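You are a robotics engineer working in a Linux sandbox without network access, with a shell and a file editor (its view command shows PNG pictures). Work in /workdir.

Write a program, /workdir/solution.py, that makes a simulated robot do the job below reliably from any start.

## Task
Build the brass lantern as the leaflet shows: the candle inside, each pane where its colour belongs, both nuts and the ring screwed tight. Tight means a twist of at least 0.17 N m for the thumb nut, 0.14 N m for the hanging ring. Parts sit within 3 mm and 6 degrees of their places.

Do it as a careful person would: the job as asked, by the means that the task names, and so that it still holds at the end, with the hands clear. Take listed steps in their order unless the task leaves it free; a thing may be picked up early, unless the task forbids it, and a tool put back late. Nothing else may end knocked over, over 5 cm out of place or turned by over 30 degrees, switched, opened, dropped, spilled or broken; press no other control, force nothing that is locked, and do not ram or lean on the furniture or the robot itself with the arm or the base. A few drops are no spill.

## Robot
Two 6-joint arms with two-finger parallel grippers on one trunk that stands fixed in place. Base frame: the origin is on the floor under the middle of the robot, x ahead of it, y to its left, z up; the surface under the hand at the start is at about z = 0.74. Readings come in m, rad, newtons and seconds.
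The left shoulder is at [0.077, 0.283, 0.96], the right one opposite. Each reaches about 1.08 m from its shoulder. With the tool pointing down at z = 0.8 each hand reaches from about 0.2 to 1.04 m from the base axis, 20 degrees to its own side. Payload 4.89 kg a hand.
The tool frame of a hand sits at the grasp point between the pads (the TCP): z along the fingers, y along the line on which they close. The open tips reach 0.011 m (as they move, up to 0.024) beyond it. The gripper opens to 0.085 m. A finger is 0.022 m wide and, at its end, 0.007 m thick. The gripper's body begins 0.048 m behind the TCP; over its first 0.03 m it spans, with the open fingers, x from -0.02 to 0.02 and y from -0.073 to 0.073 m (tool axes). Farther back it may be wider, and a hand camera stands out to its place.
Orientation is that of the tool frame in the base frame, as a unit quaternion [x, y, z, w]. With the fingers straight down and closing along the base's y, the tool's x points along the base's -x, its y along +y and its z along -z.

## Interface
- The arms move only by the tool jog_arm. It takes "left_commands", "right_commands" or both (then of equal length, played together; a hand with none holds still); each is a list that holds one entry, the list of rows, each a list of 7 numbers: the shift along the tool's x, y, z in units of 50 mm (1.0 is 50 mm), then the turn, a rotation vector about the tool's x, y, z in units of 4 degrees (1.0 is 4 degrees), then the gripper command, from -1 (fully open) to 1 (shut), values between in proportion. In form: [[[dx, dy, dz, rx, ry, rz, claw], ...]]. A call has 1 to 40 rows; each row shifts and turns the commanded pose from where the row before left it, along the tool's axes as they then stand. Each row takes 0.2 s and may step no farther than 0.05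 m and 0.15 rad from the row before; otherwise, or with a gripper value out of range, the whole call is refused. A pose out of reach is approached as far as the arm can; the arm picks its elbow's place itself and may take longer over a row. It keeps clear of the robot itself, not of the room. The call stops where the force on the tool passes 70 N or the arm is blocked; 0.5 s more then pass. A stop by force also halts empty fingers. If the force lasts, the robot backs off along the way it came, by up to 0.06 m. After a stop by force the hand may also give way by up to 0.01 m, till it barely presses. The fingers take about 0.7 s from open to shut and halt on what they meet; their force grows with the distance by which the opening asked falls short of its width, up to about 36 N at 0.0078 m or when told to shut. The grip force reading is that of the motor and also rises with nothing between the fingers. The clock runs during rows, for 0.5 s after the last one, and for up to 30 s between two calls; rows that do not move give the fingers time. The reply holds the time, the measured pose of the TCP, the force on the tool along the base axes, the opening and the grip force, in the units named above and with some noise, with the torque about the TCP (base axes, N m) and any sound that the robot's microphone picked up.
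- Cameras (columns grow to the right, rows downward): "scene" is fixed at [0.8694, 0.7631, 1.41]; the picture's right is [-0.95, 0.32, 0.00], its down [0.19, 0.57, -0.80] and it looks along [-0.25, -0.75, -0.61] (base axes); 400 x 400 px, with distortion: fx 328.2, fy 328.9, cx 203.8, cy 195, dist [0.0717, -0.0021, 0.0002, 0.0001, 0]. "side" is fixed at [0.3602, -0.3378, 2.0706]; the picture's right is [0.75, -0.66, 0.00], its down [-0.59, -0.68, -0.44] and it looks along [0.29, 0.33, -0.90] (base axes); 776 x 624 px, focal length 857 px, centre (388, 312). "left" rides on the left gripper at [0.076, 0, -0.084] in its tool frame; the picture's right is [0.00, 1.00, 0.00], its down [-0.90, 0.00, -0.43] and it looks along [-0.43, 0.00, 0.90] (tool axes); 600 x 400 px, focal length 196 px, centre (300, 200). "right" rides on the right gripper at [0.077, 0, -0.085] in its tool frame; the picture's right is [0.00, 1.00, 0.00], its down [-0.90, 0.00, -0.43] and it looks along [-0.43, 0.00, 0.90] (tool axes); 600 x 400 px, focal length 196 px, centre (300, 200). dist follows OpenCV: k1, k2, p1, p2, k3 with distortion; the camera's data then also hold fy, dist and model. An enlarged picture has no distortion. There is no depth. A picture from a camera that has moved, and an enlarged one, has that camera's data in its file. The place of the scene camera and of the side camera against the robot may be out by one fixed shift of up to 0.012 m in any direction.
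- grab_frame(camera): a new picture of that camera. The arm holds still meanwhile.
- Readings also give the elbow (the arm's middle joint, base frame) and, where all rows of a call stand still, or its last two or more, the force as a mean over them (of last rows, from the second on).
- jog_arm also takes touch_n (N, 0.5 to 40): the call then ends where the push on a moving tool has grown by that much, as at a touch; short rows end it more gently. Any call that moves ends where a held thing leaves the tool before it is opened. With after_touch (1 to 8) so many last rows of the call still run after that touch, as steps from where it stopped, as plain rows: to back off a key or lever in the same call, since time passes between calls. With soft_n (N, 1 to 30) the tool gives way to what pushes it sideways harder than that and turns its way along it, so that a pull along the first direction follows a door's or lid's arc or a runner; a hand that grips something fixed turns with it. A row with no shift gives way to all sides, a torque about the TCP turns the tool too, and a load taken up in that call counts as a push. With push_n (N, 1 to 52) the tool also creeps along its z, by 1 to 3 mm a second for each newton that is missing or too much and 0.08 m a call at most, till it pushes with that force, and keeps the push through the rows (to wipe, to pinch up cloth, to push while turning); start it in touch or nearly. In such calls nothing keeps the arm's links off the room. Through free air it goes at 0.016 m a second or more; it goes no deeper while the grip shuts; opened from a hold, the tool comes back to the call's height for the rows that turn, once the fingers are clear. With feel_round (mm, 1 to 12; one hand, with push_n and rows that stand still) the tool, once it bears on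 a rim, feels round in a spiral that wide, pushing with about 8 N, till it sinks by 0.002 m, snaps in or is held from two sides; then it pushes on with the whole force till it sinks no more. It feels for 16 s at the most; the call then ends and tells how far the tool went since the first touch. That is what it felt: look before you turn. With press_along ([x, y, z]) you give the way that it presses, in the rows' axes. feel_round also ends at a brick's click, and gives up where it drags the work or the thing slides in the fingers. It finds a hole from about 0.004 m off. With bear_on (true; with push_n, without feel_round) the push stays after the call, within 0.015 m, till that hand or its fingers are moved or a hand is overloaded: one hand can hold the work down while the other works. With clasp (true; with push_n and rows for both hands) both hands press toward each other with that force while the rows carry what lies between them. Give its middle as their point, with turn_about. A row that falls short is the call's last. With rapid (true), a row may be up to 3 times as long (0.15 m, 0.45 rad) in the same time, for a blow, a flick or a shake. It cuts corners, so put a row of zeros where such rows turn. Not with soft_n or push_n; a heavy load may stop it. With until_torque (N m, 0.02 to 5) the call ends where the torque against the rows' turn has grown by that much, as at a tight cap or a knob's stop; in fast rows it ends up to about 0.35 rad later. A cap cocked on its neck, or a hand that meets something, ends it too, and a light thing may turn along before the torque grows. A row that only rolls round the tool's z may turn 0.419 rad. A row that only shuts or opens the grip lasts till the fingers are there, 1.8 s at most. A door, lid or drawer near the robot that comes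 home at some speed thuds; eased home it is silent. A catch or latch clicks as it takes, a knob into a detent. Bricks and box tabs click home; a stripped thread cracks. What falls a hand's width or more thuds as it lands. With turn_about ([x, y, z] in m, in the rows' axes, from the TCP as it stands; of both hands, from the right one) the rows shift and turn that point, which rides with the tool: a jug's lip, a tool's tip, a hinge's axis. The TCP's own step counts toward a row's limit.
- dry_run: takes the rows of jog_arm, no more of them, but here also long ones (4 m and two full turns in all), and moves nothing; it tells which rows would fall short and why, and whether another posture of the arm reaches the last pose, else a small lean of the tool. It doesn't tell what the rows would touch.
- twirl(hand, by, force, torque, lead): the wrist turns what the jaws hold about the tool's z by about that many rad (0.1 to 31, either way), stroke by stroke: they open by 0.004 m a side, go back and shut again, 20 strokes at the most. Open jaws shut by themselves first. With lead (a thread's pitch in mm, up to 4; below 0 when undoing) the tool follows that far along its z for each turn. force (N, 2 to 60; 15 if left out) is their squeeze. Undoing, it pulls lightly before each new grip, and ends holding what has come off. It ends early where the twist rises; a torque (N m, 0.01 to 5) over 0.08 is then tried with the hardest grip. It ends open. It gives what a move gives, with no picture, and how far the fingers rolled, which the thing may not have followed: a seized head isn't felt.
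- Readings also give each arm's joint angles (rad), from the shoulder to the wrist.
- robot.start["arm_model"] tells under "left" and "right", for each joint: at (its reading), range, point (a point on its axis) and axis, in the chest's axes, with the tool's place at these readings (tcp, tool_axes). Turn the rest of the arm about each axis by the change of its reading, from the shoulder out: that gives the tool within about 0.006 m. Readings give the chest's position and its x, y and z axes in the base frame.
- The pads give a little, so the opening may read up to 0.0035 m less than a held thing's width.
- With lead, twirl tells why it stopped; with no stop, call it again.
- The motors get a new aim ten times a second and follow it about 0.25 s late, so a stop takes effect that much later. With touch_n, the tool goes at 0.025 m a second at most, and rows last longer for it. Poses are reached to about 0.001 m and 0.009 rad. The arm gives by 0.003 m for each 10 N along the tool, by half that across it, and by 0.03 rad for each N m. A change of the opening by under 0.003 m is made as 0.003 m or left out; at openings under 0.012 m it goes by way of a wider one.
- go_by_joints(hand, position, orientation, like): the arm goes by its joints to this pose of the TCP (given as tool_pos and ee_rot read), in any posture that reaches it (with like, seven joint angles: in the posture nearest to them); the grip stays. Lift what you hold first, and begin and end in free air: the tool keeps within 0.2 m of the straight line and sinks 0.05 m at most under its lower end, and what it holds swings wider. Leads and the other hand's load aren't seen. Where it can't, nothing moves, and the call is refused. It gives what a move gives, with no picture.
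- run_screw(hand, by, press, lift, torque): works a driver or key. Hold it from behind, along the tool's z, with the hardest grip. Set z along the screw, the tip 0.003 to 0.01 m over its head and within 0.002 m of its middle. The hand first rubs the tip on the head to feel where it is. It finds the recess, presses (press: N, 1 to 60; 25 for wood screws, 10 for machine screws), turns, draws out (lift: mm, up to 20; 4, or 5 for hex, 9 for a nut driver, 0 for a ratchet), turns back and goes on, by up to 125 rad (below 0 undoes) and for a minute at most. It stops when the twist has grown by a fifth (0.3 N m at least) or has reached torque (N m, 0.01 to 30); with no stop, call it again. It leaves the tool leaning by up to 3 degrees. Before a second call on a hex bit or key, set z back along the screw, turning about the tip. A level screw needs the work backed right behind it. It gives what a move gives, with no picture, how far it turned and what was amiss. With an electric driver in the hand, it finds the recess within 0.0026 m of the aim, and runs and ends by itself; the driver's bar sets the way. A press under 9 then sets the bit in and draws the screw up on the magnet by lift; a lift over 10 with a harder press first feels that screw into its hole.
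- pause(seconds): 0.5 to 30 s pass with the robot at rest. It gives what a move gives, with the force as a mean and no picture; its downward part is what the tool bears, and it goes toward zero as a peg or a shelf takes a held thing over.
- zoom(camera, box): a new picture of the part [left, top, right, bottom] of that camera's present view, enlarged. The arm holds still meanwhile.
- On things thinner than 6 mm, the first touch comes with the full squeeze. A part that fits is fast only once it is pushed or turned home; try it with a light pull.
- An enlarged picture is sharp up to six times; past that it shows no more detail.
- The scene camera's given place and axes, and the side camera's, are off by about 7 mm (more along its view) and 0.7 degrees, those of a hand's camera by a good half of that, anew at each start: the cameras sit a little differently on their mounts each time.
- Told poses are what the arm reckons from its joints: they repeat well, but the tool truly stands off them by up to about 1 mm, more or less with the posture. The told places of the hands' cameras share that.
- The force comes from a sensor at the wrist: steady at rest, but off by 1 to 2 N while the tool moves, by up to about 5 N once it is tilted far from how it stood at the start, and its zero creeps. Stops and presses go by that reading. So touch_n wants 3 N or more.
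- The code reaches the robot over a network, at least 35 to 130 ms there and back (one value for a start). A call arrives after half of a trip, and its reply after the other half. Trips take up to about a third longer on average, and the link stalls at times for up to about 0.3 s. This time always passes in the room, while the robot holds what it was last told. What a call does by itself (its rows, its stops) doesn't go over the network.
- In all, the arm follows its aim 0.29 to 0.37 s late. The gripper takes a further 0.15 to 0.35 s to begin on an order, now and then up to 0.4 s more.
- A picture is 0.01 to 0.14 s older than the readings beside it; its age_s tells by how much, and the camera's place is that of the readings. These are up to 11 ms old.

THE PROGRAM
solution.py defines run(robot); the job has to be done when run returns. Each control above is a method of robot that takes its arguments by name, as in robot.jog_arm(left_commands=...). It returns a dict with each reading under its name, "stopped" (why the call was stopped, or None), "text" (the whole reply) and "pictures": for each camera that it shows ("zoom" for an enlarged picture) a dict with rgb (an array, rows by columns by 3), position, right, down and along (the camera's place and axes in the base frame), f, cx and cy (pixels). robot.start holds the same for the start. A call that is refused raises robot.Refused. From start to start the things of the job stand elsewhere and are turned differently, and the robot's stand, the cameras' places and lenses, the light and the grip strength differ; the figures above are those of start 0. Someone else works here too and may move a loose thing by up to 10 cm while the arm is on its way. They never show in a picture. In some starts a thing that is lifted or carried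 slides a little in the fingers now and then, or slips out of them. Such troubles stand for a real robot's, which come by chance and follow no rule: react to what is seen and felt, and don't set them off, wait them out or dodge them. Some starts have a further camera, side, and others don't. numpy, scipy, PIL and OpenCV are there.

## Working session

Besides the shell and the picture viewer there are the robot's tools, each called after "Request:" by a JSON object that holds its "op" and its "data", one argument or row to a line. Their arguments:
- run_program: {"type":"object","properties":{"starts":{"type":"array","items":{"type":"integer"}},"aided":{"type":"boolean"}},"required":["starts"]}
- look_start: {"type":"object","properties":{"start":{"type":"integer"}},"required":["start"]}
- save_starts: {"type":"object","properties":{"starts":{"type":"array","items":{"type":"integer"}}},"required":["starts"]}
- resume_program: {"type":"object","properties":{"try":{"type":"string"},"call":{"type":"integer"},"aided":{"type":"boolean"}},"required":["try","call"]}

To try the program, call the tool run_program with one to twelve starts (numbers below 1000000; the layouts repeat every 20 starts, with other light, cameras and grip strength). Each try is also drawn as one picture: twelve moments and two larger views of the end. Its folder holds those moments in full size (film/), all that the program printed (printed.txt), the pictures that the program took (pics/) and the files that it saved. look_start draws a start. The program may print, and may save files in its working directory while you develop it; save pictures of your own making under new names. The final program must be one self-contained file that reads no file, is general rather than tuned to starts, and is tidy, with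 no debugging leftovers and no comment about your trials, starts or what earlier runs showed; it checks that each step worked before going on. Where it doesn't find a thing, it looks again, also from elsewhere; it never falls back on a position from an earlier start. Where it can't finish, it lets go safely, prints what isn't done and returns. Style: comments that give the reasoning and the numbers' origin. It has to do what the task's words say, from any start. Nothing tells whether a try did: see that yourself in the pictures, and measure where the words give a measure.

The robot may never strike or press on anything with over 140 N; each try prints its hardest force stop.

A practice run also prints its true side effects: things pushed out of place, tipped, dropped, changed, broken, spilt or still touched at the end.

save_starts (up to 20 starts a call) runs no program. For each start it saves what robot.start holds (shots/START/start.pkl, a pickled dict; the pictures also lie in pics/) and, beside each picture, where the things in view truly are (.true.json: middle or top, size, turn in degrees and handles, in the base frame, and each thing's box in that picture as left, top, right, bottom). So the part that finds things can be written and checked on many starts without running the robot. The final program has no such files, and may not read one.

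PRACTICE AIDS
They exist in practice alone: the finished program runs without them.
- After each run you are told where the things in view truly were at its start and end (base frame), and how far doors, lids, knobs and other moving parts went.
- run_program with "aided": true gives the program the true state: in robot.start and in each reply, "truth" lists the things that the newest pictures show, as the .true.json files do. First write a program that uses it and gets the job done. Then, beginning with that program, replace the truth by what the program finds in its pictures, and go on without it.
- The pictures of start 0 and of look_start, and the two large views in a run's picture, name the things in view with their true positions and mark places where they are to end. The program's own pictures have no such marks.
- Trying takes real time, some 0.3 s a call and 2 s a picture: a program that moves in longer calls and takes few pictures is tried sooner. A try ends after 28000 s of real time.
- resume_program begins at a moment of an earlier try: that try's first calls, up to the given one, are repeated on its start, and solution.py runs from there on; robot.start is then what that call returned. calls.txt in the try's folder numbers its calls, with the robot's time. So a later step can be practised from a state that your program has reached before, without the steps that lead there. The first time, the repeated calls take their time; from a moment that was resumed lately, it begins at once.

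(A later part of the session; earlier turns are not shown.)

```bash
cd /workdir; cat src/g_job.py src/y_exp.py src/z_dev.py tools/lib.py
```

```text
# ---------------------------------------------------------------- the job

def slots(degrees):
    """The places of the two panes that face this way and the opposite way in the frame."""
    return [flat(0, 0, 0, np.radians(a)) @ flat(SLOT_OUT, 0, DECK, np.pi / 2) for a in (degrees, degrees + 180)]


# The leaflet's steps. Its view from above shows like colours opposite each other, and going
# anticlockwise from either stud: red, green, blue.
STEPS = [(candle, None, [flat(0, 0, DECK)]),
         (pane, "red", slots(30)),
         (pane, "green", slots(90)),
         (pane, "blue", slots(150)),
         (roof, None, [flat(0, 0, EAVES)]),
         (nut, None, [flat(x, 0, EAVES + EAR) for x in (STUD_OUT, -STUD_OUT)]),
         (ring, None, [flat(0, 0, EAVES + ROOF_KNOB)])]
STATIONS = [(0.60, 0.45), (0.82, 0.45), (0.78, 0.12), (0.60, 0.12)]     # each hand's half of the table
ATTEMPTS = 5
IN_HAND = (3, 1, 3, 1, 3, 1)    # between flat pads a part can slide two ways and turn about one


class Job(Scene):
    def __init__(self, robot):
        super().__init__([Hand(robot, "left"), Hand(robot, "right")])
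        self.robot = robot
        self.wanted = [kind for kind, _, places in STEPS for _ in places]    # the parts not yet put in
        self.calibrated = False
        self.surveys = 0
        self.sure = False       # whether the scene is as believed

    def insist(self, step, *args):
        """Does a step. After any trouble the hands withdraw and look over the table again."""
        for attempt in range(ATTEMPTS):
            try:
                if not self.sure:
                    self.withdraw()
                    self.survey()
                    self.sure = True
                return step(*args)
            except (Trouble, self.robot.Refused) as trouble:
                TRACE("TROUBLE", trouble)
                self.sure = False
                if attempt == ATTEMPTS - 1:
                    raise

    def withdraw(self):
        """Gets both hands clear. A pane stays in the hand, since it can't stand on the table."""
        for hand in self.hands:
            if not hand.thing and hand.aim[2, 3] < CRUISE - 0.01:
                hand.open(hand.width + RELEASE)
            hand.move(*hand.way_up(hand.aim), step=0.015)
        for hand in self.hands:
            hand.park()
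        for hand in self.hands:
            if hand.thing and not (hand.thing.kind is pane and hand.thing.upright):
                self.set_down(hand)
                hand.park()

    # ---- finding the things

    def survey(self):
        """Finds all things. Each new survey turns the cameras another way."""
        yaw, views = (0, 0.7, -0.7)[self.surveys % 3], []
        self.surveys += 1
        for hand in self.hands:
            if not hand.thing:
                hand.open(FULL_OPEN)
                for x, y in STATIONS:
                    hand.travel(hand.drawn_in(hanging((x, hand.sign * y + 0.05, CRUISE), yaw)))
                    views.append(hand.look())
                hand.park()
        TRACE("survey", views)
        self.find_lantern(views)
        if any(hand.thing for hand in self.hands):
            return
        survey, known = Survey(views), [self.lantern, *self.fitted()]
        for thing in known:
            survey.hide(thing)
        count = len(known)
        # Large things first, as they hide small ones. Nothing small is wider than 66 mm.
        survey.find([kind for kind in self.wanted if kind is roof], known)
        survey.find([rack, rack], known)
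        if pane in self.wanted:
            survey.find_panes(known)
        standing = sum(thing.kind is pane for thing in known[count:])
        survey.find([kind for kind in self.wanted if kind in (candle, nut, ring)]
                    + [pane] * (self.wanted.count(pane) - standing), known, widest=0.066)
        self.loose, self.clutter, self.inland = known[count:], survey.clutter(), survey.inland
        TRACE("found", self, views)

    def find_lantern(self, views):
        """The frame is looked for where it was, and else all over the table."""
        if self.lantern:
            quality, T = settle(views, self.lantern.kind, self.lantern.pose, outlines(self.fitted()))
            TRACE("lantern", quality, show(inv(self.lantern.pose) @ T))
        if not self.lantern or quality < 0.45:
            found = []
            Survey(views).find([self.lantern.kind if self.lantern else frame], found)
            if not found:
                raise Trouble("the frame was not found")
            self.lantern = self.lantern or found[0]
            T = min((found[0].pose @ turn for turn in frame.turns), key=lambda T: norm(T - self.lantern.pose))
        self.lantern.pose = T
        for hand in [] if self.calibrated else self.hands[::-1]:
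            views = []
            for yaw in np.radians([-80, 0, 80]):
                # The fingertips stay 8 cm over the studs.
                (hand.go if views else hand.travel)(hand.drawn_in(hanging((*T[:2, 3], 0.98), yaw)))
                views.append(hand.look(self.lantern.corners))
            hand.park()
            miss, self.lantern.pose = calibrate(hand, views, self.lantern.pose)
            TRACE("calibrated", hand.side, miss, show(inv(told_mount(hand.side)) @ hand.mount))
            if miss > 1.5:
                raise Trouble(f"the {hand.side} camera's pictures of the frame disagree by {miss:.1f} pixels")
        self.calibrated = True

    # ---- taking a part

    def fetch(self, kind, colour, places):
        """Takes such a part with a hand that can put it in, and moves its place to the head of the
        list. Where that can't be done yet, it stands the part up or moves it to a better spot."""
        parts = [t for t in self.loose if t.kind is kind and t.colour == colour][:len(places)]
        if not parts:
            raise Trouble(f"no {Thing(kind, None, colour)} was found")
        if not parts[0].upright:
            return self.stand_up(parts[0])
        ways = {(part, i): self.choose(part, lambda hand, G, points: self.placing(hand, kind, G, place, points)[0])
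                for part in parts if part.upright for i, place in enumerate(places)}
        # Of two alike parts, each gets the place that leaves the best way for the other.
        pairs = min(([pair for pair in zip(parts, order) if pair in ways] for order in permutations(range(len(places)))),
                    key=lambda pairs: sum(ways[pair][0] for pair in pairs))
        part, i = min(pairs, key=lambda pair: ways[pair][0])
        cost, hand, G = ways[part, i]
        TRACE("plan", str(part), i, round(cost, 1), hand and hand.side)
        if hand:
            places.insert(0, places.pop(i))
            return self.pick(part, hand, G)
        if kind is pane:
            raise Trouble(f"no hand can both take the {part} and put it in")
        spot = self.free_spot(part)
        _, hand, G = self.choose(part, lambda hand, G, points: self.setting(hand, part, G, spot, points)[0])
        self.pick(part, hand, G)
        self.set_down(hand)

    def pick(self, thing, hand, G):
        if not hand:
            raise Trouble(f"no hand can get at the {thing}")
        self.other(hand).park()
        hand.open(thing.width + APPROACH)
        hand.travel(hand.drawn_in(raised(thing.pose @ G, 0.055)))
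        self.locate(thing, hand.look(thing.corners))
        hand.creep(raised(thing.pose @ G, 0.025), thing.pose @ G)
        hand.shut(thing.width)
        self.loose.remove(thing)
        hand.thing, hand.held = thing, inv(G)
        # Slowly at first: what slips then falls back where it stood.
        hand.go(raised(hand.aim, 0.025), step=0.008, rest=0)
        hand.rise()

    def locate(self, thing, view):
        """Corrects a thing's pose by a close picture."""
        others = outlines(self.things(but=thing))
        if thing.kind is pane and thing.upright:
            # It may lean in its slot by 3 degrees; the fingers will straighten it about its foot.
            quality, T = follow([view], PANE, thing.pose, (3, 3, 0, 2, 0, 3), others, thing.pose)
            TRACE("locate", view, thing, T, others, quality)
            T = flat(*T[:3, 3], yaw_of(T))
        else:
            quality, T = settle([view], thing.kind, thing.pose, others)
            TRACE("locate", view, thing, T, others, quality)
        if quality < 0.4:
            raise Trouble(f"the {thing} is not where it was")
        thing.pose = T

    def set_down(self, hand):
        thing = hand.thing
        cost, T = self.setting(hand, thing, inv(hand.held), self.free_spot(thing), self.obstacles())
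        if cost >= NO_WAY:
            raise Trouble(f"the {hand.side} hand can't set the {thing} down")
        hand.travel(raised(T @ inv(hand.held), 0.02))
        if not hand.move(raised(hand.aim, -0.03), step=0.002, rest=0, touch_n=4):
            raise Trouble(f"the {thing} did not meet the table")
        hand.let_go(thing.width + APPROACH)
        thing.pose = T
        self.loose.append(thing)
        hand.rise()

    def stand_up(self, thing):
        """One hand takes a lying thing across its foot and the other takes it from that hand by its top."""
        kind = thing.kind
        cost, giver, G = self.choose(thing, lambda hand, G, _: meeting(hand, self.other(hand), kind, G)[0])
        TRACE("plan lying", str(thing), round(cost, 1), giver and giver.side)
        self.pick(thing, giver, G)
        taker = self.other(giver)
        _, T, K = meeting(giver, taker, kind, G)
        giver.travel(T @ G)
        own = giver.look(apply(T, kind.shape.corners))
        quality, T = follow([own], kind.shape, own.tool @ giver.held, IN_HAND, (), own.tool, own.tool[:3, ::2].T[:2])
        TRACE("in giver", own, Thing(kind, own.tool @ giver.held), T, (), quality)
        giver.held = inv(own.tool) @ T
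        taker.open(kind.grip[0] + APPROACH)
        taker.travel(backed(T @ K, 0.12))
        try:
            taker.go(backed(T @ K, 0.05))
            view, fingers = taker.look(apply(T, kind.shape.corners)), [(own.gripper, own.tool)]
            quality, M = follow([view], kind.shape, T, (3, 3, 3, 1, 1, 1), fingers, axes=view.camera[:3, :2].T)
            TRACE("from taker", view, Thing(kind, T), M, fingers, quality)
            if quality < 0.35:
                raise Trouble(f"the {taker.side} hand does not see the {thing} in the other")
            taker.creep(backed(M @ K, 0.03), M @ K)
            taker.shut(kind.grip[0])
        except Trouble:
            taker.open(kind.grip[0] + APPROACH)
            taker.go(backed(taker.aim, 0.08), step=0.02)
            raise
        giver.let_go(thing.width + APPROACH)
        thing.pose = flat(*M[:3, 3])
        taker.thing, taker.held = thing, inv(K)
        giver.go(backed(giver.aim, 0.07), step=0.02, rest=0)
        giver.park()
        if kind is not pane:
            self.set_down(taker)

    # ---- putting it in

    def add(self, kind, colour, places):
        """Puts such a part into one of the places, and strikes that place off the list."""
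        for _ in range(4):
            if not any(hand.thing for hand in self.hands):
                self.fetch(kind, colour, places)
        for hand in self.hands:
            for i, place in enumerate(places if hand.thing else []):
                cost, place = self.placing(hand, kind, inv(hand.held), place, self.obstacles())
                if cost < NO_WAY:
                    self.put_in(hand, place)
                    del places[i]
                    return
        raise Trouble(f"the {Thing(kind, None, colour)} can't be brought to its place")

    def over(self, hand, place, height):
        """The tool's pose that holds the part this high over its place."""
        return raised(self.lantern.pose @ place, height) @ inv(hand.held)

    def put_in(self, hand, place):
        part, watcher = hand.thing, self.other(hand)
        kind, hover = part.kind, part.kind.entry + HOVER
        # Fast till the part is 15 mm over the lantern's top; the second hand comes only after the first.
        clear = self.lantern.corners[:, 2].max() + 0.015 - (TABLE + place[2, 3])
        hand.travel(hand.drawn_in(self.over(hand, place, clear)))
        goal = self.over(hand, place, hover)
        watcher.open(FULL_OPEN)
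        watcher.travel(self.watch_post(watcher, Thing(kind, goal @ hand.held), goal))
        hand.creep(raised(goal, 0.01), goal)
        for _ in range(3):
            self.line_up(hand, place, hover)
            if self.lower(hand, place):
                break
            hand.go(raised(hand.aim, hover - self.height(hand, place)), step=0.01)
        else:
            raise Trouble(f"the {part} does not go in")
        hand.let_go(kind.grip[0] + RELEASE)
        hand.rise()
        self.wanted.remove(kind)
        TRACE("inspect", self.inspect(watcher, Thing(kind, raised(self.lantern.pose @ place, kind.thread))))
        if kind is roof:
            self.lantern.kind = roofed_frame
        else:
            self.built.append((part, place))

    def height(self, hand, place):
        return (hand.pose @ hand.held - self.lantern.pose @ place)[2, 3]

    def line_up(self, hand, place, hover):
        """Corrects the hand till the part hangs over its place. The arm ends its moves some 0.4 mm
        off at random, so what is left under 0.8 mm is made good on the way down."""
        for _ in range(4):
            self.measure(hand, place)
            goal = self.over(hand, place, hover)
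            miss = inv(goal @ hand.held) @ hand.aim @ hand.held
            TRACE("miss", show(miss))
            if norm(miss[:2, 3]) < 0.0008 and norm(rotvec(miss)) < 0.012 and miss[2, 3] > -0.003:
                return
            hand.go(raised(goal, 0.01), goal, step=0.012)
        raise Trouble(f"the {hand.thing} can't be lined up")

    def measure(self, hand, place):
        """Finds the lantern as the working hand sees it, and how the part sits in the fingers. The
        watching hand's picture gives the depth; its own pose is taken from the lantern in it."""
        watcher, part = self.other(hand), Thing(hand.thing.kind, hand.aim @ hand.held)
        shape, body, F = part.kind.shape, self.lantern.kind.shape, self.lantern.pose
        around = part.pose[:3, 3] + 0.04 * np.array([[1, 1, 0], [1, -1, 0], [-1, 1, 0], [-1, -1, 0], [0, 0, -1]])
        own = hand.look(np.vstack([part.corners, around]))
        side = watcher.look(np.vstack([part.corners, self.lantern.corners]))
        part.pose = own.tool @ hand.held
        hiding = outlines([*self.fitted(), part]) + [(own.gripper, own.tool)]
        quality, F = follow([own], body, F, (2, 2, 0, 0, 0, 1), hiding)
        TRACE("own", own, self.lantern, F, hiding, quality)
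        seen, G = follow([side], body, F, (1, 1, 1, 0.1, 0.1, 0.2), hiding)
        TRACE("side", side, Thing(self.lantern.kind, F), G, hiding, seen)
        if min(quality, seen) < 0.35:
            raise Trouble("the lantern is not where it was")
        self.lantern.pose, side.tool = F, F @ inv(G) @ side.tool
        hiding = outlines([self.lantern, *self.fitted()]) + [(own.gripper, own.tool)]
        quality, T = follow([own, side], shape, part.pose, IN_HAND, hiding, own.tool, own.tool[:3, ::2].T[:2])
        TRACE("held", [own, side], part, T, hiding, quality)
        if quality < 0.3:
            raise Trouble(f"the {hand.thing} is not seen in the fingers")
        hand.held = inv(own.tool) @ T

    def lower(self, hand, place):
        """Feels the part down: gently into the groove or onto the stud, faster along it, gently home.
        Tells whether it came to rest within 2 mm of the right height."""
        kind = hand.thing.kind
        hand.go(self.over(hand, place, kind.entry + HOVER - 0.001), rest=0)
        stages = [(kind.entry - 0.005, 0.002, 5), (0.008, 0.005, 8)] if kind is pane else []
        for height, step, touch in stages + [(kind.thread - 0.005, 0.002, 5)]:
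            if hand.move(self.over(hand, place, height), step=step, rest=0, touch_n=touch):
                break
        TRACE("touch", round(self.height(hand, place) / MM, 1))
        if self.height(hand, place) > kind.thread + 0.002:
            # A chamfer guides it in, but only under a push that makes the arm give sideways.
            hand.move(raised(hand.aim, kind.thread - 0.005 - self.height(hand, place)), step=0.002, rest=0, touch_n=10)
            TRACE("pushed", round(self.height(hand, place) / MM, 1))
        return abs(self.height(hand, place) - kind.thread) < 0.002

    def inspect(self, watcher, part):
        """How well a picture bears the part out, and how much higher than believed it stands."""
        hiding = outlines(self.things(but=self.lantern))
        view = watcher.look(np.vstack([part.corners, self.lantern.corners]))
        _, G = follow([view], self.lantern.kind.shape, self.lantern.pose, (1, 1, 1, 0.1, 0.1, 0.2), hiding)
        view.tool = self.lantern.pose @ inv(G) @ view.tool
        hiding = outlines([t for t in self.things() if norm(t.middle - part.middle) > 0.01 or t.kind is not part.kind])
        quality, T = follow([view], part.kind.shape, part.pose, (0.3, 0.3, 3, 0, 0, 0), hiding, axes=[UP])
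        TRACE("inspected", view, part, T, hiding, quality)
        return quality, (T - part.pose)[2, 3]

    # ---- screwing

    def screw(self):
        pass

    def build(self):
        for kind, colour, places in STEPS:
            places = list(places)
            while places:
                self.insist(self.add, kind, colour, places)
                if kind.thread:
                    self.insist(self.screw)
        for hand in self.hands:
            hand.park()


def run(robot):
    robot = Spy(robot)  #DEV
    Job(robot).build()


# experiment: roof, one nut and the ring only; the twist is measured in small steps after the first rise
def _screw(self):
    part=self.fitted()[-1]; kind=part.kind
    options=[(abs(lean)/0.2+hand.strain(run[len(run)//2])+(22-len(run))/5,hand,run,skip) for hand in self.hands for lean in LEANS[:3] for run,skip in [self.strokes(hand,part,lean)] if len(run)>max(6,kind.period/.26)]
    _,hand,run,skip=min(options,key=first); n=round(np.degrees(kind.period)/15)
    log('SCREW',kind.name,hand.side,len(run),skip)
    self.other(hand).park()
    wide=0.046 if kind is ring else kind.grip[0]+RELEASE
    hand.open(wide); hand.travel(raised(run[skip],0.04)); hand.creep(run[skip])
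    total=0
    for stroke in range(16):
        hand.shut(kind.grip[0]); hand.play([raised(hand.aim,-0.0007)])
        y0=yaw_of(hand.pose); q0=self.robot.last[hand.side+'_joint angles'][-1]
        stopped=hand.play([raised(T,-0.0007) for T in run[skip+1:]],until_torque=0.1)
        total+=q0-self.robot.last[hand.side+'_joint angles'][-1]; log('TOTAL',total)
        if stopped: break
        hand.open(wide); skip=(len(run)-1)%n
        hand.play([raised(T,0) for T in run[skip:][::-1]]+[run[skip]])
    for k in range(14):
        if hand.posture(hand.aim)[2]<-2.7:
            hand.open(wide); hand.play([hand.aim@flat(0,0,0,-np.pi/12*(i+1)) for i in range(12)]); hand.shut(kind.grip[0])
        hand.play([hand.aim@flat(0,0,0,0.04)]+[hand.aim@flat(0,0,0,0.04)]*3)
        if abs(hand.torque[2])>(0.45 if kind is nut else .4): break
    hand.open(wide); hand.rise(); w=self.other(hand); w.open(FULL_OPEN); w.travel(self.watch_post(w,part,hand.aim)); log('FINAL',self.inspect(w,part))
Job.screw=_screw
STEPS=[STEPS[4],(nut,None,STEPS[5][2][:1]),STEPS[6]]
_init=Job.__init__
def _i(self,robot):
    _init(self,robot); self.wanted=[candle]+[pane]*6+[roof,nut,nut,ring]
Job.__init__=_i


# ======================================================================== development hooks
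import pickle, time, json
_log=open('log.txt','w',buffering=1)
def log(*a): print(*a,file=_log)
np.set_printoptions(precision=2, suppress=True, linewidth=220)
def show(T): return f'{T[:3,3]*1000} {np.degrees(rotvec(T))}'
_count=[0]
def dump(view, tag, items=()):
    _count[0]+=1; name=f'{_count[0]:03d}_{tag}'
    im=cv2.convertScaleAbs(view.image[...,::-1],alpha=1.25); im=cv2.resize(im,None,fx=1.5,fy=1.5,interpolation=cv2.INTER_CUBIC)
    for shape,T,others in items:
        l,n,o=view.edges(shape,T,others,8)
        for u,oo in zip(view.project(apply(T,l)),o): cv2.circle(im,tuple(np.round(((u+.5)*1.5-.5)*16).astype(int)),14,(255,0,255) if oo else (255,255,0),-1,cv2.LINE_AA,4)
    cv2.imwrite(name+'.jpg',im,[cv2.IMWRITE_JPEG_QUALITY,88])
    if not hasattr(view,'saved'):
        view.saved=name
        pickle.dump(dict(view.picture,width=view.width,side=view.hand.side,mount=view.hand.mount,poses=[T for _,T,_ in items],truth=view.truth),open(name+'.pkl','wb'))
    return name
def TRACE(tag,*a):
    if tag=='survey':
        for v in a[0]: dump(v,'survey')
    elif tag=='found':
        log('FOUND','; '.join(f"{t}{'' if t.upright else ' LYING'} {t.middle[:2]*1000}" for t in a[0].things()))
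    elif len(a)==5 and isinstance(a[1],Thing):
        views,thing,T,others,q=a; views=views if isinstance(views,list) else [views]
        names=[dump(v,tag.replace(' ','')+'_'+thing.kind.name,[(thing.kind.shape,T,others)]) for v in views]
        log(tag.upper(),names[0],thing,'q',round(float(q),2),[round(float(likeness([v],thing.kind.shape,T,others)),2) for v in views] if len(views)>1 else '','moved',show(inv(thing.pose)@T))
    else: log(tag.upper(),*a)
_vinit=View.__init__
def _vi(self,picture,hand):
    _vinit(self,picture,hand); self.picture=picture; self.width=hand.width; self.truth=getattr(hand.robot,'truth',None)
View.__init__=_vi
class Spy:
    def __init__(s,robot): s.r=robot; s.start=robot.start; s.Refused=robot.Refused; s.truth=robot.start.get('truth'); s.n=0; s.t0=time.time()
    def __getattr__(s,name):
        def call(**kw):
            r=getattr(s.r,name)(**kw); s.n+=1; s.last=r
            if r.get('truth') is not None: s.truth=r['truth']
            if name not in('zoom','grab_frame'):
                side='left' if 'left_commands' in kw or kw.get('hand')=='left' else 'right'
                opt={k:v for k,v in kw.items() if not k.endswith('_commands')}
                rows=len(kw[side+'_commands'][0]) if side+'_commands' in kw else ''
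                if side+'_tool_pos' in r:
                    log(f"    [{s.n}] {name} {side[0]} {rows} {opt or ''} t={r.get('time')} p={np.array(r[side+'_tool_pos'])*1000} F={np.array(r[side+'_contact_force'])} T={np.array(r[side+'_torque'])} w={r[side+'_gripper_width']*1000:.1f} q7={r[side+'_joint angles'][-1]}"+(f" STOP {r['stopped'][:110]}" if r['stopped'] else ''))
                for l in r['text'].split('\n'):
                    if l and not l.startswith(('time:','left_','right_','chest','left joints allow','right joints allow','truth')) and l!=r['stopped'] and 'stopped in row' not in l: log('       >>',l[:400])
            return r
        return call
def truth_things(truth):
    out=[]
    for t in truth:
        n=t['name']; x,y,z=t['centre']; a=np.radians(t['yaw'])
        if n=='hanging ring': out.append(('ring',RING,flat(x,y,.748,a)@pose(rotvec=[np.radians(105.6),0,0])@pose([0,0,-.024])))
        elif n=='pane rack': out.append(('rack',RACK,flat(x,y,TABLE,a)))
        elif n.endswith('pane'): out.append((n,PANE,flat(x,y,TABLE+RACK_FLOOR,a)))
        elif n in('lantern frame','lantern roof','pillar candle','thumb nut'): out.append((n.split()[1],dict(frame=FRAME,roof=ROOF,candle=CANDLE,nut=NUT)[n.split()[1]],flat(x,y,TABLE,a)))
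    return out
import os,pickle,glob,json,time
os.environ['OMP_NUM_THREADS']='1'; os.environ['OPENBLAS_NUM_THREADS']='1'
for _f in sorted(glob.glob('/workdir/src/[a-h]_*.py')): exec(compile(open(_f).read(),_f,'exec'))
np.set_printoptions(precision=2,suppress=True,linewidth=200)
class FakeHand:
    def __init__(s,side,width=.085,mount=None): s.side=side; s.width=width; s.mount=told_mount(side) if mount is None else mount
def loadview(f,hand):
    p=pickle.load(open(f,'rb')); hand.width=p.get('width',.085); return View(p,hand)
def draw(view,items,scale=1.5,gain=1.2):
    im=cv2.resize(cv2.convertScaleAbs(view.image[...,::-1],alpha=gain),None,fx=scale,fy=scale,interpolation=cv2.INTER_CUBIC)
    for shape,T,others in items:
        l,n,o=view.edges(shape,T,others)
        for u,oo in zip(view.project(apply(T,l)),o): cv2.circle(im,tuple(np.round(((u+.5)*scale-.5)*16).astype(int)),14,(255,0,255) if oo else (255,255,0),-1,cv2.LINE_AA,4)
    return im
def sheet(ims,out,cols=2):
    ims=list(ims)
    while len(ims)%cols: ims.append(ims[0]*0)
    cv2.imwrite(out,np.vstack([np.hstack(ims[i:i+cols]) for i in range(0,len(ims),cols)]))
def show(T): return f'{T[:3,3]*1000} {np.degrees(rotvec(T))}'
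def load(f):
    f=glob.glob(f if f.endswith('.pkl') else 'runs/'+f+'*.pkl')[0]
    p=pickle.load(open(f,'rb')); v=View(p,FakeHand(p['side'],p['width'],p['mount'])); v.p=p; return v
def crop(v,point,half=40,scale=8,items=()):
    u=np.rint(v.project(np.array(point))).astype(int); im=draw(v,items,scale,1.3)
    im=cv2.copyMakeBorder(im,*[half*scale]*4,cv2.BORDER_CONSTANT)
    return im[u[1]*scale:(u[1]+2*half)*scale,u[0]*scale:(u[0]+2*half)*scale]
def rundir(s): return sorted(glob.glob(f'/workdir/runs/01[01]_start{s}'))[0]
def load_all(s):
    hands={k:FakeHand(k) for k in('left','right')}; out={'survey':[],'cal':[]}; truth={}
    for f in sorted(glob.glob(rundir(s)+'/*.pkl')):
        p=pickle.load(open(f,'rb')); v=View(p,hands[p['side']]); v.p=p; out[f.split('_')[-1][:-4]].append(v)
        for t in p['truth']: truth[(t['name'],tuple(t['centre']))]=t
    return hands,out['survey'],out['cal'],list(truth.values())
exec(open('/workdir/src/z_dev.py').read().split('def truth_things')[1].join(['def truth_things','']))
def TRACE(*a): pass
```

```bash
cd /workdir; ls runs | tail -20; ls runs/012_start26 | head -80; grep -v '^    \[' runs/012_start32/log.txt | cut -c1-220 | head -90
```

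```text
010_start24
010_start25
010_start26
010_start27
010_start28
010_start29
010_start30
010_start31
011_start32
011_start33
011_start34
011_start35
011_start36
011_start37
011_start38
011_start39
012_start21
012_start26
012_start32
012_start38
001_survey.jpg
001_survey.pkl
002_survey.jpg
002_survey.pkl
003_survey.jpg
003_survey.pkl
004_survey.jpg
004_survey.pkl
005_survey.jpg
005_survey.pkl
006_survey.jpg
006_survey.pkl
007_survey.jpg
007_survey.pkl
008_survey.jpg
008_survey.pkl
009_locate_roof.jpg
009_locate_roof.pkl
010_own_frame.jpg
010_own_frame.pkl
011_side_frame.jpg
011_side_frame.pkl
012_held_roof.jpg
013_held_roof.jpg
014_inspected_roof.jpg
014_inspected_roof.pkl
015_locate_nut.jpg
015_locate_nut.pkl
016_own_frame.jpg
016_own_frame.pkl
017_side_frame.jpg
017_side_frame.pkl
018_held_nut.jpg
019_held_nut.jpg
020_own_frame.jpg
020_own_frame.pkl
021_side_frame.jpg
021_side_frame.pkl
022_held_nut.jpg
023_held_nut.jpg
024_inspected_nut.jpg
024_inspected_nut.pkl
025_inspected_nut.jpg
025_inspected_nut.pkl
026_locate_ring.jpg
026_locate_ring.pkl
027_ingiver_ring.jpg
027_ingiver_ring.pkl
028_fromtaker_ring.jpg
028_fromtaker_ring.pkl
029_locate_ring.jpg
029_locate_ring.pkl
030_own_frame.jpg
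030_own_frame.pkl
031_side_frame.jpg
031_side_frame.pkl
032_held_ring.jpg
033_held_ring.jpg
034_own_frame.jpg
034_own_frame.pkl
035_side_frame.jpg
035_side_frame.pkl
036_held_ring.jpg
037_held_ring.jpg
038_inspected_ring.jpg
038_inspected_ring.pkl
calls.txt
film
film.png
log.txt
pics
printed.txt
solution.py
SPOT 0.57 [0.69 0.05] [('frame', 1, 0.72)]
CALIBRATED right 0.2385954052884475 [-3.96  1.39  3.87] [-0.13  0.53  0.27]
CALIBRATED left 0.3688951338970635 [ 4.56  0.83 -4.36] [ 0.1  -0.23 -0.11]
SPOT 0.61 [ 0.56 -0.22] [('roof', 1, 0.91)]
SPOT 0.65 [ 0.71 -0.26] [('rack', 1, 0.88)]
SPOT 0.62 [0.78 0.32] [('rack', 1, 0.85)]
PANE 0.71 green
PANE 0.79 blue
PANE 0.79 red
PANE 0.77 blue
PANE 0.77 red
PANE 0.72 green
SPOT 0.9 [0.68 0.33] [('nut', 1, 0.89), ('nut', 0, 0.54), ('ring', 1, 0.12), ('ring', 0, 0.07)]
SPOT 0.9 [0.57 0.14] [('nut', 1, 0.83), ('nut', 0, 0.45), ('ring', 1, 0.31), ('ring', 0, 0.09)]
SPOT 0.85 [0.57 0.02] [('candle', 1, 0.87), ('candle', 0, 0.32), ('ring', 1, 0.23), ('ring', 0, 0.19)]
SPOT 0.75 [ 0.72 -0.1 ] [('ring', 1, 0.17), ('ring', 0, 0.61)]
FOUND frame [689.9   46.44]; roof [ 563.47 -215.07]; rack [ 706.1  -261.59]; rack [780.9  323.58]; green pane [ 719.81 -335.32]; blue pane [ 706.1  -261.59]; red pane [ 692.4  -187.85]; blue pane [769.45 249.46]; red pan
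PLAN roof 0 0.5 right
LOCATE 009_locate_roof roof q 0.96  moved [ 0.21 -0.64 -0.  ] [ 0.    0.   -0.09]
OWN 010_own_frame frame q 0.64  moved [-1.21 -1.88  0.  ] [-0.   -0.   -0.08]
SIDE 011_side_frame frame q 0.92  moved [ 0.6   2.45 -0.68] [0.03 0.01 0.03]
HELD 012_held_roof roof q 0.79 [0.89, 0.6] moved [0.31 0.05 0.31] [ 0.05 -0.18 -0.48]
MISS [1.63 1.79 0.66] [-0.03 -0.2  -0.47]
OWN 014_own_frame frame q 0.81  moved [ 1.66 -0.83  0.  ] [ 0. -0.  0.]
SIDE 015_side_frame frame q 0.92  moved [-0.76  3.29 -0.36] [0.03 0.02 0.03]
HELD 016_held_roof roof q 0.79 [0.91, 0.59] moved [ 0.02 -0.05 -0.  ] [-0.1  -0.02  0.09]
MISS [-1.63  0.81  0.09] [-0.14 -0.13  0.06]
OWN 018_own_frame frame q 0.74  moved [ 0.08 -0.09 -0.  ] [-0.   -0.    0.04]
SIDE 019_side_frame frame q 0.89  moved [-0.92  3.51 -0.35] [0.03 0.02 0.03]
HELD 020_held_roof roof q 0.81 [0.91, 0.62] moved [-0.01  0.    0.  ] [-0.03 -0.    0.01]
MISS [-0.11  0.49 -0.08] [ 0.16  0.02 -0.  ]
TOUCH 14.1
PUSHED 14.0
OWN 022_own_frame frame q 0.65  moved [-0.14 -0.25  0.  ] [ 0.   -0.   -0.04]
SIDE 023_side_frame frame q 0.9  moved [-0.81  3.73 -0.43] [0.03 0.02 0.05]
HELD 024_held_roof roof q 0.8 [0.91, 0.6] moved [-0.02  0.49 -0.06] [ 0.55  0.01 -0.11]
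MISS [ 0.02  0.29 -0.08] [ 0.45  0.01 -0.06]
TOUCH 14.1
PUSHED 14.0
OWN 026_own_frame frame q 0.4  moved [ 0.42 -0.63 -0.  ] [-0.   -0.   -0.64]
SIDE 027_side_frame frame q 0.91  moved [-1.33  4.34 -0.48] [0.02 0.01 0.28]
HELD 028_held_roof roof q 0.76 [0.91, 0.49] moved [ 0.02  0.79 -0.03] [ 0.7  -0.02  0.02]
MISS [-0.44  1.25 -0.27] [0.69 0.13 0.6 ]
OWN 030_own_frame frame q 0.43  moved [0.01 0.   0.  ] [-0.    0.    0.08]
SIDE 031_side_frame frame q 0.91  moved [-1.31  4.31 -0.46] [0.02 0.01 0.27]
HELD 032_held_roof roof q 0.73 [0.87, 0.48] moved [-0.    0.05  0.08] [0.09 0.03 0.06]
MISS [-0.03  0.23  0.28] [ 0.12 -0.07  0.04]
TOUCH 14.2
PUSHED 14.1
TROUBLE the roof does not go in
TROUBLE there is no room to set the roof down
TROUBLE there is no room to set the roof down
TROUBLE there is no room to set the roof down
TROUBLE there is no room to set the roof down
```

```bash
cd /workdir; grep -n 'SCREW' runs/012_start26/log.txt; sed -n '/^SCREW/,$p' runs/012_start26/log.txt | cut -c1-230 | head -90
```

```text
92:SCREW nut left 21 0
SCREW nut left 21 0
    [76] jog_arm r 13  t=164.8 p=[ 448.5 -521.  1060.8] F=[-1.   0.9  0. ] T=[-0.13 -0.13  0.02] w=85.3 q7=-0.592
    [77] jog_arm l 30  t=171.5 p=[629.9  70.5 957.9] F=[-0.1 -0.8  0.4] T=[ 0.12 -0.01  0.03] w=36.4 q7=2.595
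    [78] jog_arm l 11 {'touch_n': 4} t=174.3 p=[629.7  70.2 918.5] F=[-0.5  0.   0.4] T=[ 0.02 -0.08  0.03] w=36.4 q7=2.595
    [79] jog_arm l 1  t=175.6 p=[629.8  70.3 918.6] F=[0.1 0.2 0.8] T=[ 0.   -0.05  0.03] w=24.8 q7=2.597
    [80] jog_arm l 1  t=176.5 p=[629.8  70.3 918.6] F=[-0.7  0.2  3.2] T=[ 0.05 -0.08  0.04] w=24.8 q7=2.597
    [81] jog_arm l 20 {'until_torque': 0.1} t=181.2 p=[630.1  71.5 917.6] F=[1.1 2.  0. ] T=[-0.03 -0.24  0.05] w=24.8 q7=-2.641
TOTAL 5.2379999999999995
    [82] jog_arm l 1  t=182.5 p=[629.8  70.5 917.7] F=[-0.4 -0.2  0. ] T=[ 0.05 -0.06  0.03] w=36.4 q7=-2.639
    [83] jog_arm l 22  t=187.6 p=[629.4  70.7 918.1] F=[-0.2 -0.4  0.4] T=[ 0.08 -0.03  0.03] w=36.4 q7=2.592
    [84] jog_arm l 1  t=189.1 p=[629.5  70.8 918.2] F=[ 0.  -0.1  0.7] T=[ 0.12 -0.07  0.04] w=24.8 q7=2.592
    [85] jog_arm l 1  t=190.0 p=[629.5  70.8 918.2] F=[-0.3 -0.4  3.3] T=[ 0.1  -0.02  0.04] w=24.8 q7=2.592
    [86] jog_arm l 20 {'until_torque': 0.1} t=194.7 p=[629.6  71.4 917.5] F=[1.3 3.1 0.5] T=[-0.02 -0.02  0.05] w=24.8 q7=-2.644
TOTAL 10.474
    [87] jog_arm l 1  t=195.9 p=[629.4  70.3 917.5] F=[ 0.5 -0.2  0. ] T=[0.04 0.06 0.02] w=36.4 q7=-2.644
    [88] jog_arm l 22  t=201.0 p=[629.5  70.9 918.2] F=[ 0.  -0.3  0.2] T=[ 0.05 -0.01  0.02] w=36.4 q7=2.592
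    [89] jog_arm l 1  t=202.5 p=[629.5  70.9 918.3] F=[-0.1 -0.2  0.2] T=[ 0.05 -0.03  0.03] w=24.8 q7=2.592
    [90] jog_arm l 1  t=203.4 p=[629.5  70.9 918.3] F=[-0.8 -0.3  2.7] T=[ 0.07 -0.06  0.02] w=24.8 q7=2.592
    [91] jog_arm l 20 {'until_torque': 0.1} t=208.1 p=[629.6  71.4 917.5] F=[0.7 2.7 0.7] T=[-0.02 -0.05  0.05] w=24.8 q7=-2.644
TOTAL 15.71
    [92] jog_arm l 1  t=209.4 p=[629.6  70.3 917.7] F=[-0.6  0.1  0.3] T=[ 0.   -0.09  0.03] w=36.4 q7=-2.644
    [93] jog_arm l 22  t=214.5 p=[629.3  70.4 918.1] F=[ 0.5 -0.8  0. ] T=[0.14 0.05 0.02] w=36.4 q7=2.594
    [94] jog_arm l 1  t=216.0 p=[629.5  70.7 918.2] F=[ 0.3 -0.6  0.6] T=[ 0.14 -0.03  0.02] w=24.8 q7=2.592
    [95] jog_arm l 1  t=216.9 p=[629.5  70.7 918.2] F=[-0.1 -0.7  2.6] T=[ 0.17 -0.03  0.03] w=24.8 q7=2.594
    [96] jog_arm l 20 {'until_torque': 0.1} t=222.0 p=[629.9  71.5 917.6] F=[1.5 2.  0.4] T=[ 0.11 -0.03  0.04] w=24.8 q7=-2.648
TOTAL 20.952
    [97] jog_arm l 1  t=223.5 p=[629.5  70.6 917.4] F=[-0.3  0.3 -0.2] T=[-0.03 -0.05  0.03] w=36.4 q7=-2.639
    [98] jog_arm l 22  t=228.6 p=[629.4  70.2 918.1] F=[ 0.2 -0.1  0. ] T=[0.04 0.02 0.02] w=36.4 q7=2.597
    [99] jog_arm l 1  t=229.8 p=[629.6  70.2 918.2] F=[0.9 0.3 0.2] T=[0.08 0.02 0.02] w=24.8 q7=2.597
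    [100] jog_arm l 1  t=230.7 p=[629.6  70.3 918.2] F=[0.1 0.2 2.7] T=[0.07 0.02 0.03] w=24.8 q7=2.597
    [101] jog_arm l 20 {'until_torque': 0.1} t=235.4 p=[630.   71.5 917.6] F=[1.1 1.6 0.5] T=[ 0.1  -0.08  0.06] w=24.8 q7=-2.644
TOTAL 26.193
    [102] jog_arm l 1  t=236.9 p=[629.4  70.4 917.4] F=[-0.3 -0.4  0.1] T=[ 0.07 -0.04  0.03] w=36.4 q7=-2.642
    [103] jog_arm l 22  t=242.0 p=[629.5  70.4 918. ] F=[ 0.3 -0.6  0.8] T=[0.1  0.03 0.03] w=36.4 q7=2.597
    [104] jog_arm l 1  t=243.2 p=[629.6  70.5 918. ] F=[0.7 0.  1.2] T=[0.1  0.   0.05] w=24.8 q7=2.597
    [105] jog_arm l 1  t=244.1 p=[629.6  70.5 918. ] F=[ 0.9 -0.1  0.9] T=[0.14 0.   0.04] w=24.8 q7=2.597
    [106] jog_arm l 20 {'until_torque': 0.1} t=248.8 p=[630.1  71.2 917.3] F=[0.8 3.  1.3] T=[ 0.   -0.05  0.05] w=24.8 q7=-2.648
TOTAL 31.438000000000002
    [107] jog_arm l 1  t=250.1 p=[629.5  70.3 917.2] F=[ 0.2 -0.3  1.3] T=[0.05 0.02 0.03] w=36.4 q7=-2.637
    [108] jog_arm l 22  t=255.2 p=[629.7  70.6 918.1] F=[-0.2 -0.4  0.9] T=[ 0.07 -0.04  0.03] w=36.4 q7=2.594
    [109] jog_arm l 1  t=256.7 p=[629.8  70.7 918.2] F=[0.5 0.6 0.6] T=[ 0.1  -0.03  0.01] w=24.8 q7=2.594
    [110] jog_arm l 1  t=257.6 p=[629.8  70.7 918.2] F=[ 0.3 -0.3  3.6] T=[0.16 0.03 0.01] w=24.8 q7=2.594
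    [111] jog_arm l 20 {'until_torque': 0.1} t=262.7 p=[630.1  71.4 917.3] F=[1.2 2.  0.7] T=[-0.06 -0.01  0.04] w=24.8 q7=-2.644
TOTAL 36.676
    [112] jog_arm l 1  t=264.0 p=[629.6  70.4 917.4] F=[-0.2 -0.5  0.8] T=[ 0.09 -0.04  0.02] w=36.4 q7=-2.644
    [113] jog_arm l 22  t=269.1 p=[629.4  70.4 917.9] F=[-0.6 -0.8  0.5] T=[ 0.14 -0.1   0.03] w=36.4 q7=2.597
    [114] jog_arm l 1  t=270.6 p=[629.8  70.6 918.1] F=[ 0.3 -0.3  0.9] T=[ 0.14 -0.07  0.03] w=24.8 q7=2.597
    [115] jog_arm l 1  t=271.4 p=[629.8  70.6 918.1] F=[-0.2 -0.1  1.1] T=[ 0.17 -0.09  0.03] w=24.8 q7=2.597
    [116] jog_arm l 20 {'until_torque': 0.1} t=273.2 p=[628.7  70.5 917.9] F=[-0.2 -0.1  1. ] T=[ 0.01  0.05 -0.07] w=24.8 q7=1.414 STOP stopped in row 7 (left hand): the torque grew by the amount asked; the commanded pose is now 
TOTAL 37.859
    [117] jog_arm l 4  t=274.7 p=[628.7  70.5 917.9] F=[0. 0. 0.] T=[0.02 0.04 0.09] w=24.8 q7=1.407
    [118] jog_arm l 4  t=276.2 p=[628.7  70.5 917.9] F=[0.5 0.2 0.2] T=[0.02 0.07 0.12] w=24.8 q7=1.37
    [119] jog_arm l 4  t=277.7 p=[628.7  70.5 917.9] F=[-0.2 -0.5  0.6] T=[0.11 0.01 0.12] w=24.8 q7=1.328
    [120] jog_arm l 4  t=279.2 p=[628.6  70.6 917.9] F=[ 0.  -0.3  0.2] T=[ 0.1  -0.04  0.15] w=24.8 q7=1.288
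    [121] jog_arm l 4  t=280.7 p=[628.6  70.6 917.9] F=[-0.2  0.3  0.4] T=[ 0.01 -0.04  0.2 ] w=24.8 q7=1.248
    [122] jog_arm l 4  t=282.1 p=[628.6  70.6 917.9] F=[-0.4 -0.6  0.4] T=[ 0.11 -0.07  0.2 ] w=24.8 q7=1.208
    [123] jog_arm l 4  t=283.6 p=[628.6  70.7 917.9] F=[-0.2 -0.3  0.1] T=[ 0.02 -0.09  0.22] w=24.8 q7=1.173
    [124] jog_arm l 4  t=285.1 p=[628.6  70.7 917.9] F=[ 0.  -0.1  0.3] T=[ 0.02 -0.09  0.24] w=24.8 q7=1.134
    [125] jog_arm l 4  t=286.6 p=[628.6  70.8 917.8] F=[-0.8 -0.3  1.6] T=[0.05 0.02 0.25] w=24.8 q7=1.091
    [126] jog_arm l 4  t=288.1 p=[628.6  70.8 917.8] F=[ 0.7 -0.4  0.5] T=[0.24 0.12 0.23] w=24.8 q7=1.054
    [127] jog_arm l 4  t=289.6 p=[628.7  70.8 917.8] F=[0.  0.2 1.1] T=[0.06 0.08 0.35] w=24.8 q7=1.014
    [128] jog_arm l 4  t=291.1 p=[628.7  70.9 917.8] F=[-0.6  0.   1. ] T=[0.07 0.   0.31] w=24.8 q7=0.977
    [129] jog_arm l 4  t=292.6 p=[628.7  70.9 917.8] F=[ 0.1 -0.1  0.4] T=[0.1  0.04 0.35] w=24.8 q7=0.934
    [130] jog_arm l 4  t=294.1 p=[628.8  71.  917.8] F=[ 0.9 -0.6  0.5] T=[0.14 0.07 0.41] w=24.8 q7=0.897
    [131] jog_arm l 1  t=295.4 p=[628.8  71.  917.8] F=[-0.1 -0.5  0.8] T=[ 0.09 -0.02  0.03] w=36.4 q7=0.888
    [132] jog_arm l 7  t=297.4 p=[ 628.4   70.1 1059.7] F=[-0.5 -0.3  0.5] T=[ 0.06 -0.08  0.01] w=36.4 q7=0.89
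    [133] jog_arm r 22  t=302.6 p=[ 714.   -77.5 1079.8] F=[-0.4  0.7  0.6] T=[-0.12 -0.08 -0.01] w=85.3 q7=-2.098
INSPECTED 025_inspected_nut nut q 0.84  moved [-0.01  0.01  0.16] [ 0. -0.  0.]
FINAL (np.float64(0.8381515264140034), np.float64(0.00015674490623462933))
PLAN LYING ring 2.3 right
    [135] jog_arm l 13  t=308.5 p=[ 435.8  513.6 1059.7] F=[-0.2 -0.6  0.7] T=[ 0.11 -0.05  0.04] w=36.4 q7=-0.562
    [136] jog_arm r 1  t=310.0 p=[ 713.7  -77.7 1079.9] F=[-0.3  0.7  0.3] T=[-0.09 -0.05 -0.01] w=44.4 q7=-2.098
    [137] jog_arm r 30  t=316.7 p=[ 544.5 -145.6  820.8] F=[-0.4  0.7  0.6] T=[-0.1  -0.06  0.02] w=44.4 q7=0.522
LOCATE 026_locate_ring ring q 0.82  moved [-0.39 -0.53 -1.89] [-0.    5.12 -1.43]
    [139] jog_arm r 14 {'touch_n': 4} t=320.6 p=[ 545.9 -145.8  766.6] F=[-0.6  0.   0. ] T=[-0.02 -0.1   0.01] w=44.4 q7=0.433
    [140] jog_arm r 1  t=322.1 p=[ 545.9 -145.8  766.7] F=[-0.9  0.1  0.6] T=[-0.04 -0.13  0.01] w=25.6 q7=0.433
    [141] jog_arm r 4  t=323.6 p=[ 546.1 -146.   791.2] F=[-0.1  0.7 -0.7] T=[-0.11 -0.04  0.  ] w=25.6 q7=0.433
    [142] jog_arm r 10  t=326.3 p=[ 545.7 -146.  1060.5] F=[-0.3 -0.1 -0.8] T=[ 0.01 -0.07  0.  ] w=25.6 q7=0.433
    [143] jog_arm r 19  t=330.8 p=[ 499.4  -27.8 1094.3] F=[-1.3  0.6 -0.1] T=[-0.08 -0.1  -0.18] w=25.6 q7=1.81
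IN GIVER 027_ingiver_ring ring q 0.81  moved [0.24 0.7  0.4 ] [ 0.5  -0.25  0.27]
    [145] jog_arm l 1  t=332.3 p=[ 435.6  513.6 1059.8] F=[ 0.2 -0.6  0.8] T=[0.1  0.02 0.04] w=23.7 q7=-0.562
    [146] jog_arm l 11  t=335.2 p=[ 498.6  111.6 1186.4] F=[-3.4 -1.1  1.2] T=[ 0.26 -0.34  0.41] w=23.7 q7=-0.024
    [147] jog_arm l 4  t=336.6 p=[ 500.2   55.7 1145.3] F=[-3.4 -1.2  0.3] T=[ 0.17 -0.35  0.42] w=23.7 q7=0.187
FROM TAKER 028_fromtaker_ring ring q 0.88  moved [-0.09  0.47 -0.92] [-0.3   0.32  0.17]
    [149] jog_arm l 13 {'touch_n': 4} t=340.1 p=[ 501.1   16.5 1115.3] F=[-3.9 -0.9  0.6] T=[ 0.19 -0.38  0.47] w=23.7 q7=0.305
    [150] jog_arm l 1  t=341.6 p=[ 501.1   16.7 1115. ] F=[-4.1  0.4  0.3] T=[ 0.19 -0.4   0.47] w=5.6 q7=0.305
    [151] jog_arm r 1  t=343.2 p=[ 499.4  -28.2 1094.7] F=[-1.7  0.7  0.2] T=[-0.04 -0.12 -0.22] w=44.8 q7=1.808
    [152] jog_arm r 4  t=344.7 p=[ 499.4  -83.8 1136.6] F=[-1.1  1.5  1.4] T=[-0.25 -0.07 -0.17] w=44.8 q7=1.611
    [153] jog_arm r 20  t=349.4 p=[ 448.6 -521.8 1060.8] F=[-1.1  1.1 -0.4] T=[-0.17 -0.15  0.01] w=44.8 q7=-0.59
    [154] jog_arm l 22  t=354.7 p=[ 468.5 -108.5  807.3] F=[ 0.7 -0.5  0.5] T=[0.09 0.09 0.05] w=5.6 q7=-0.058
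```

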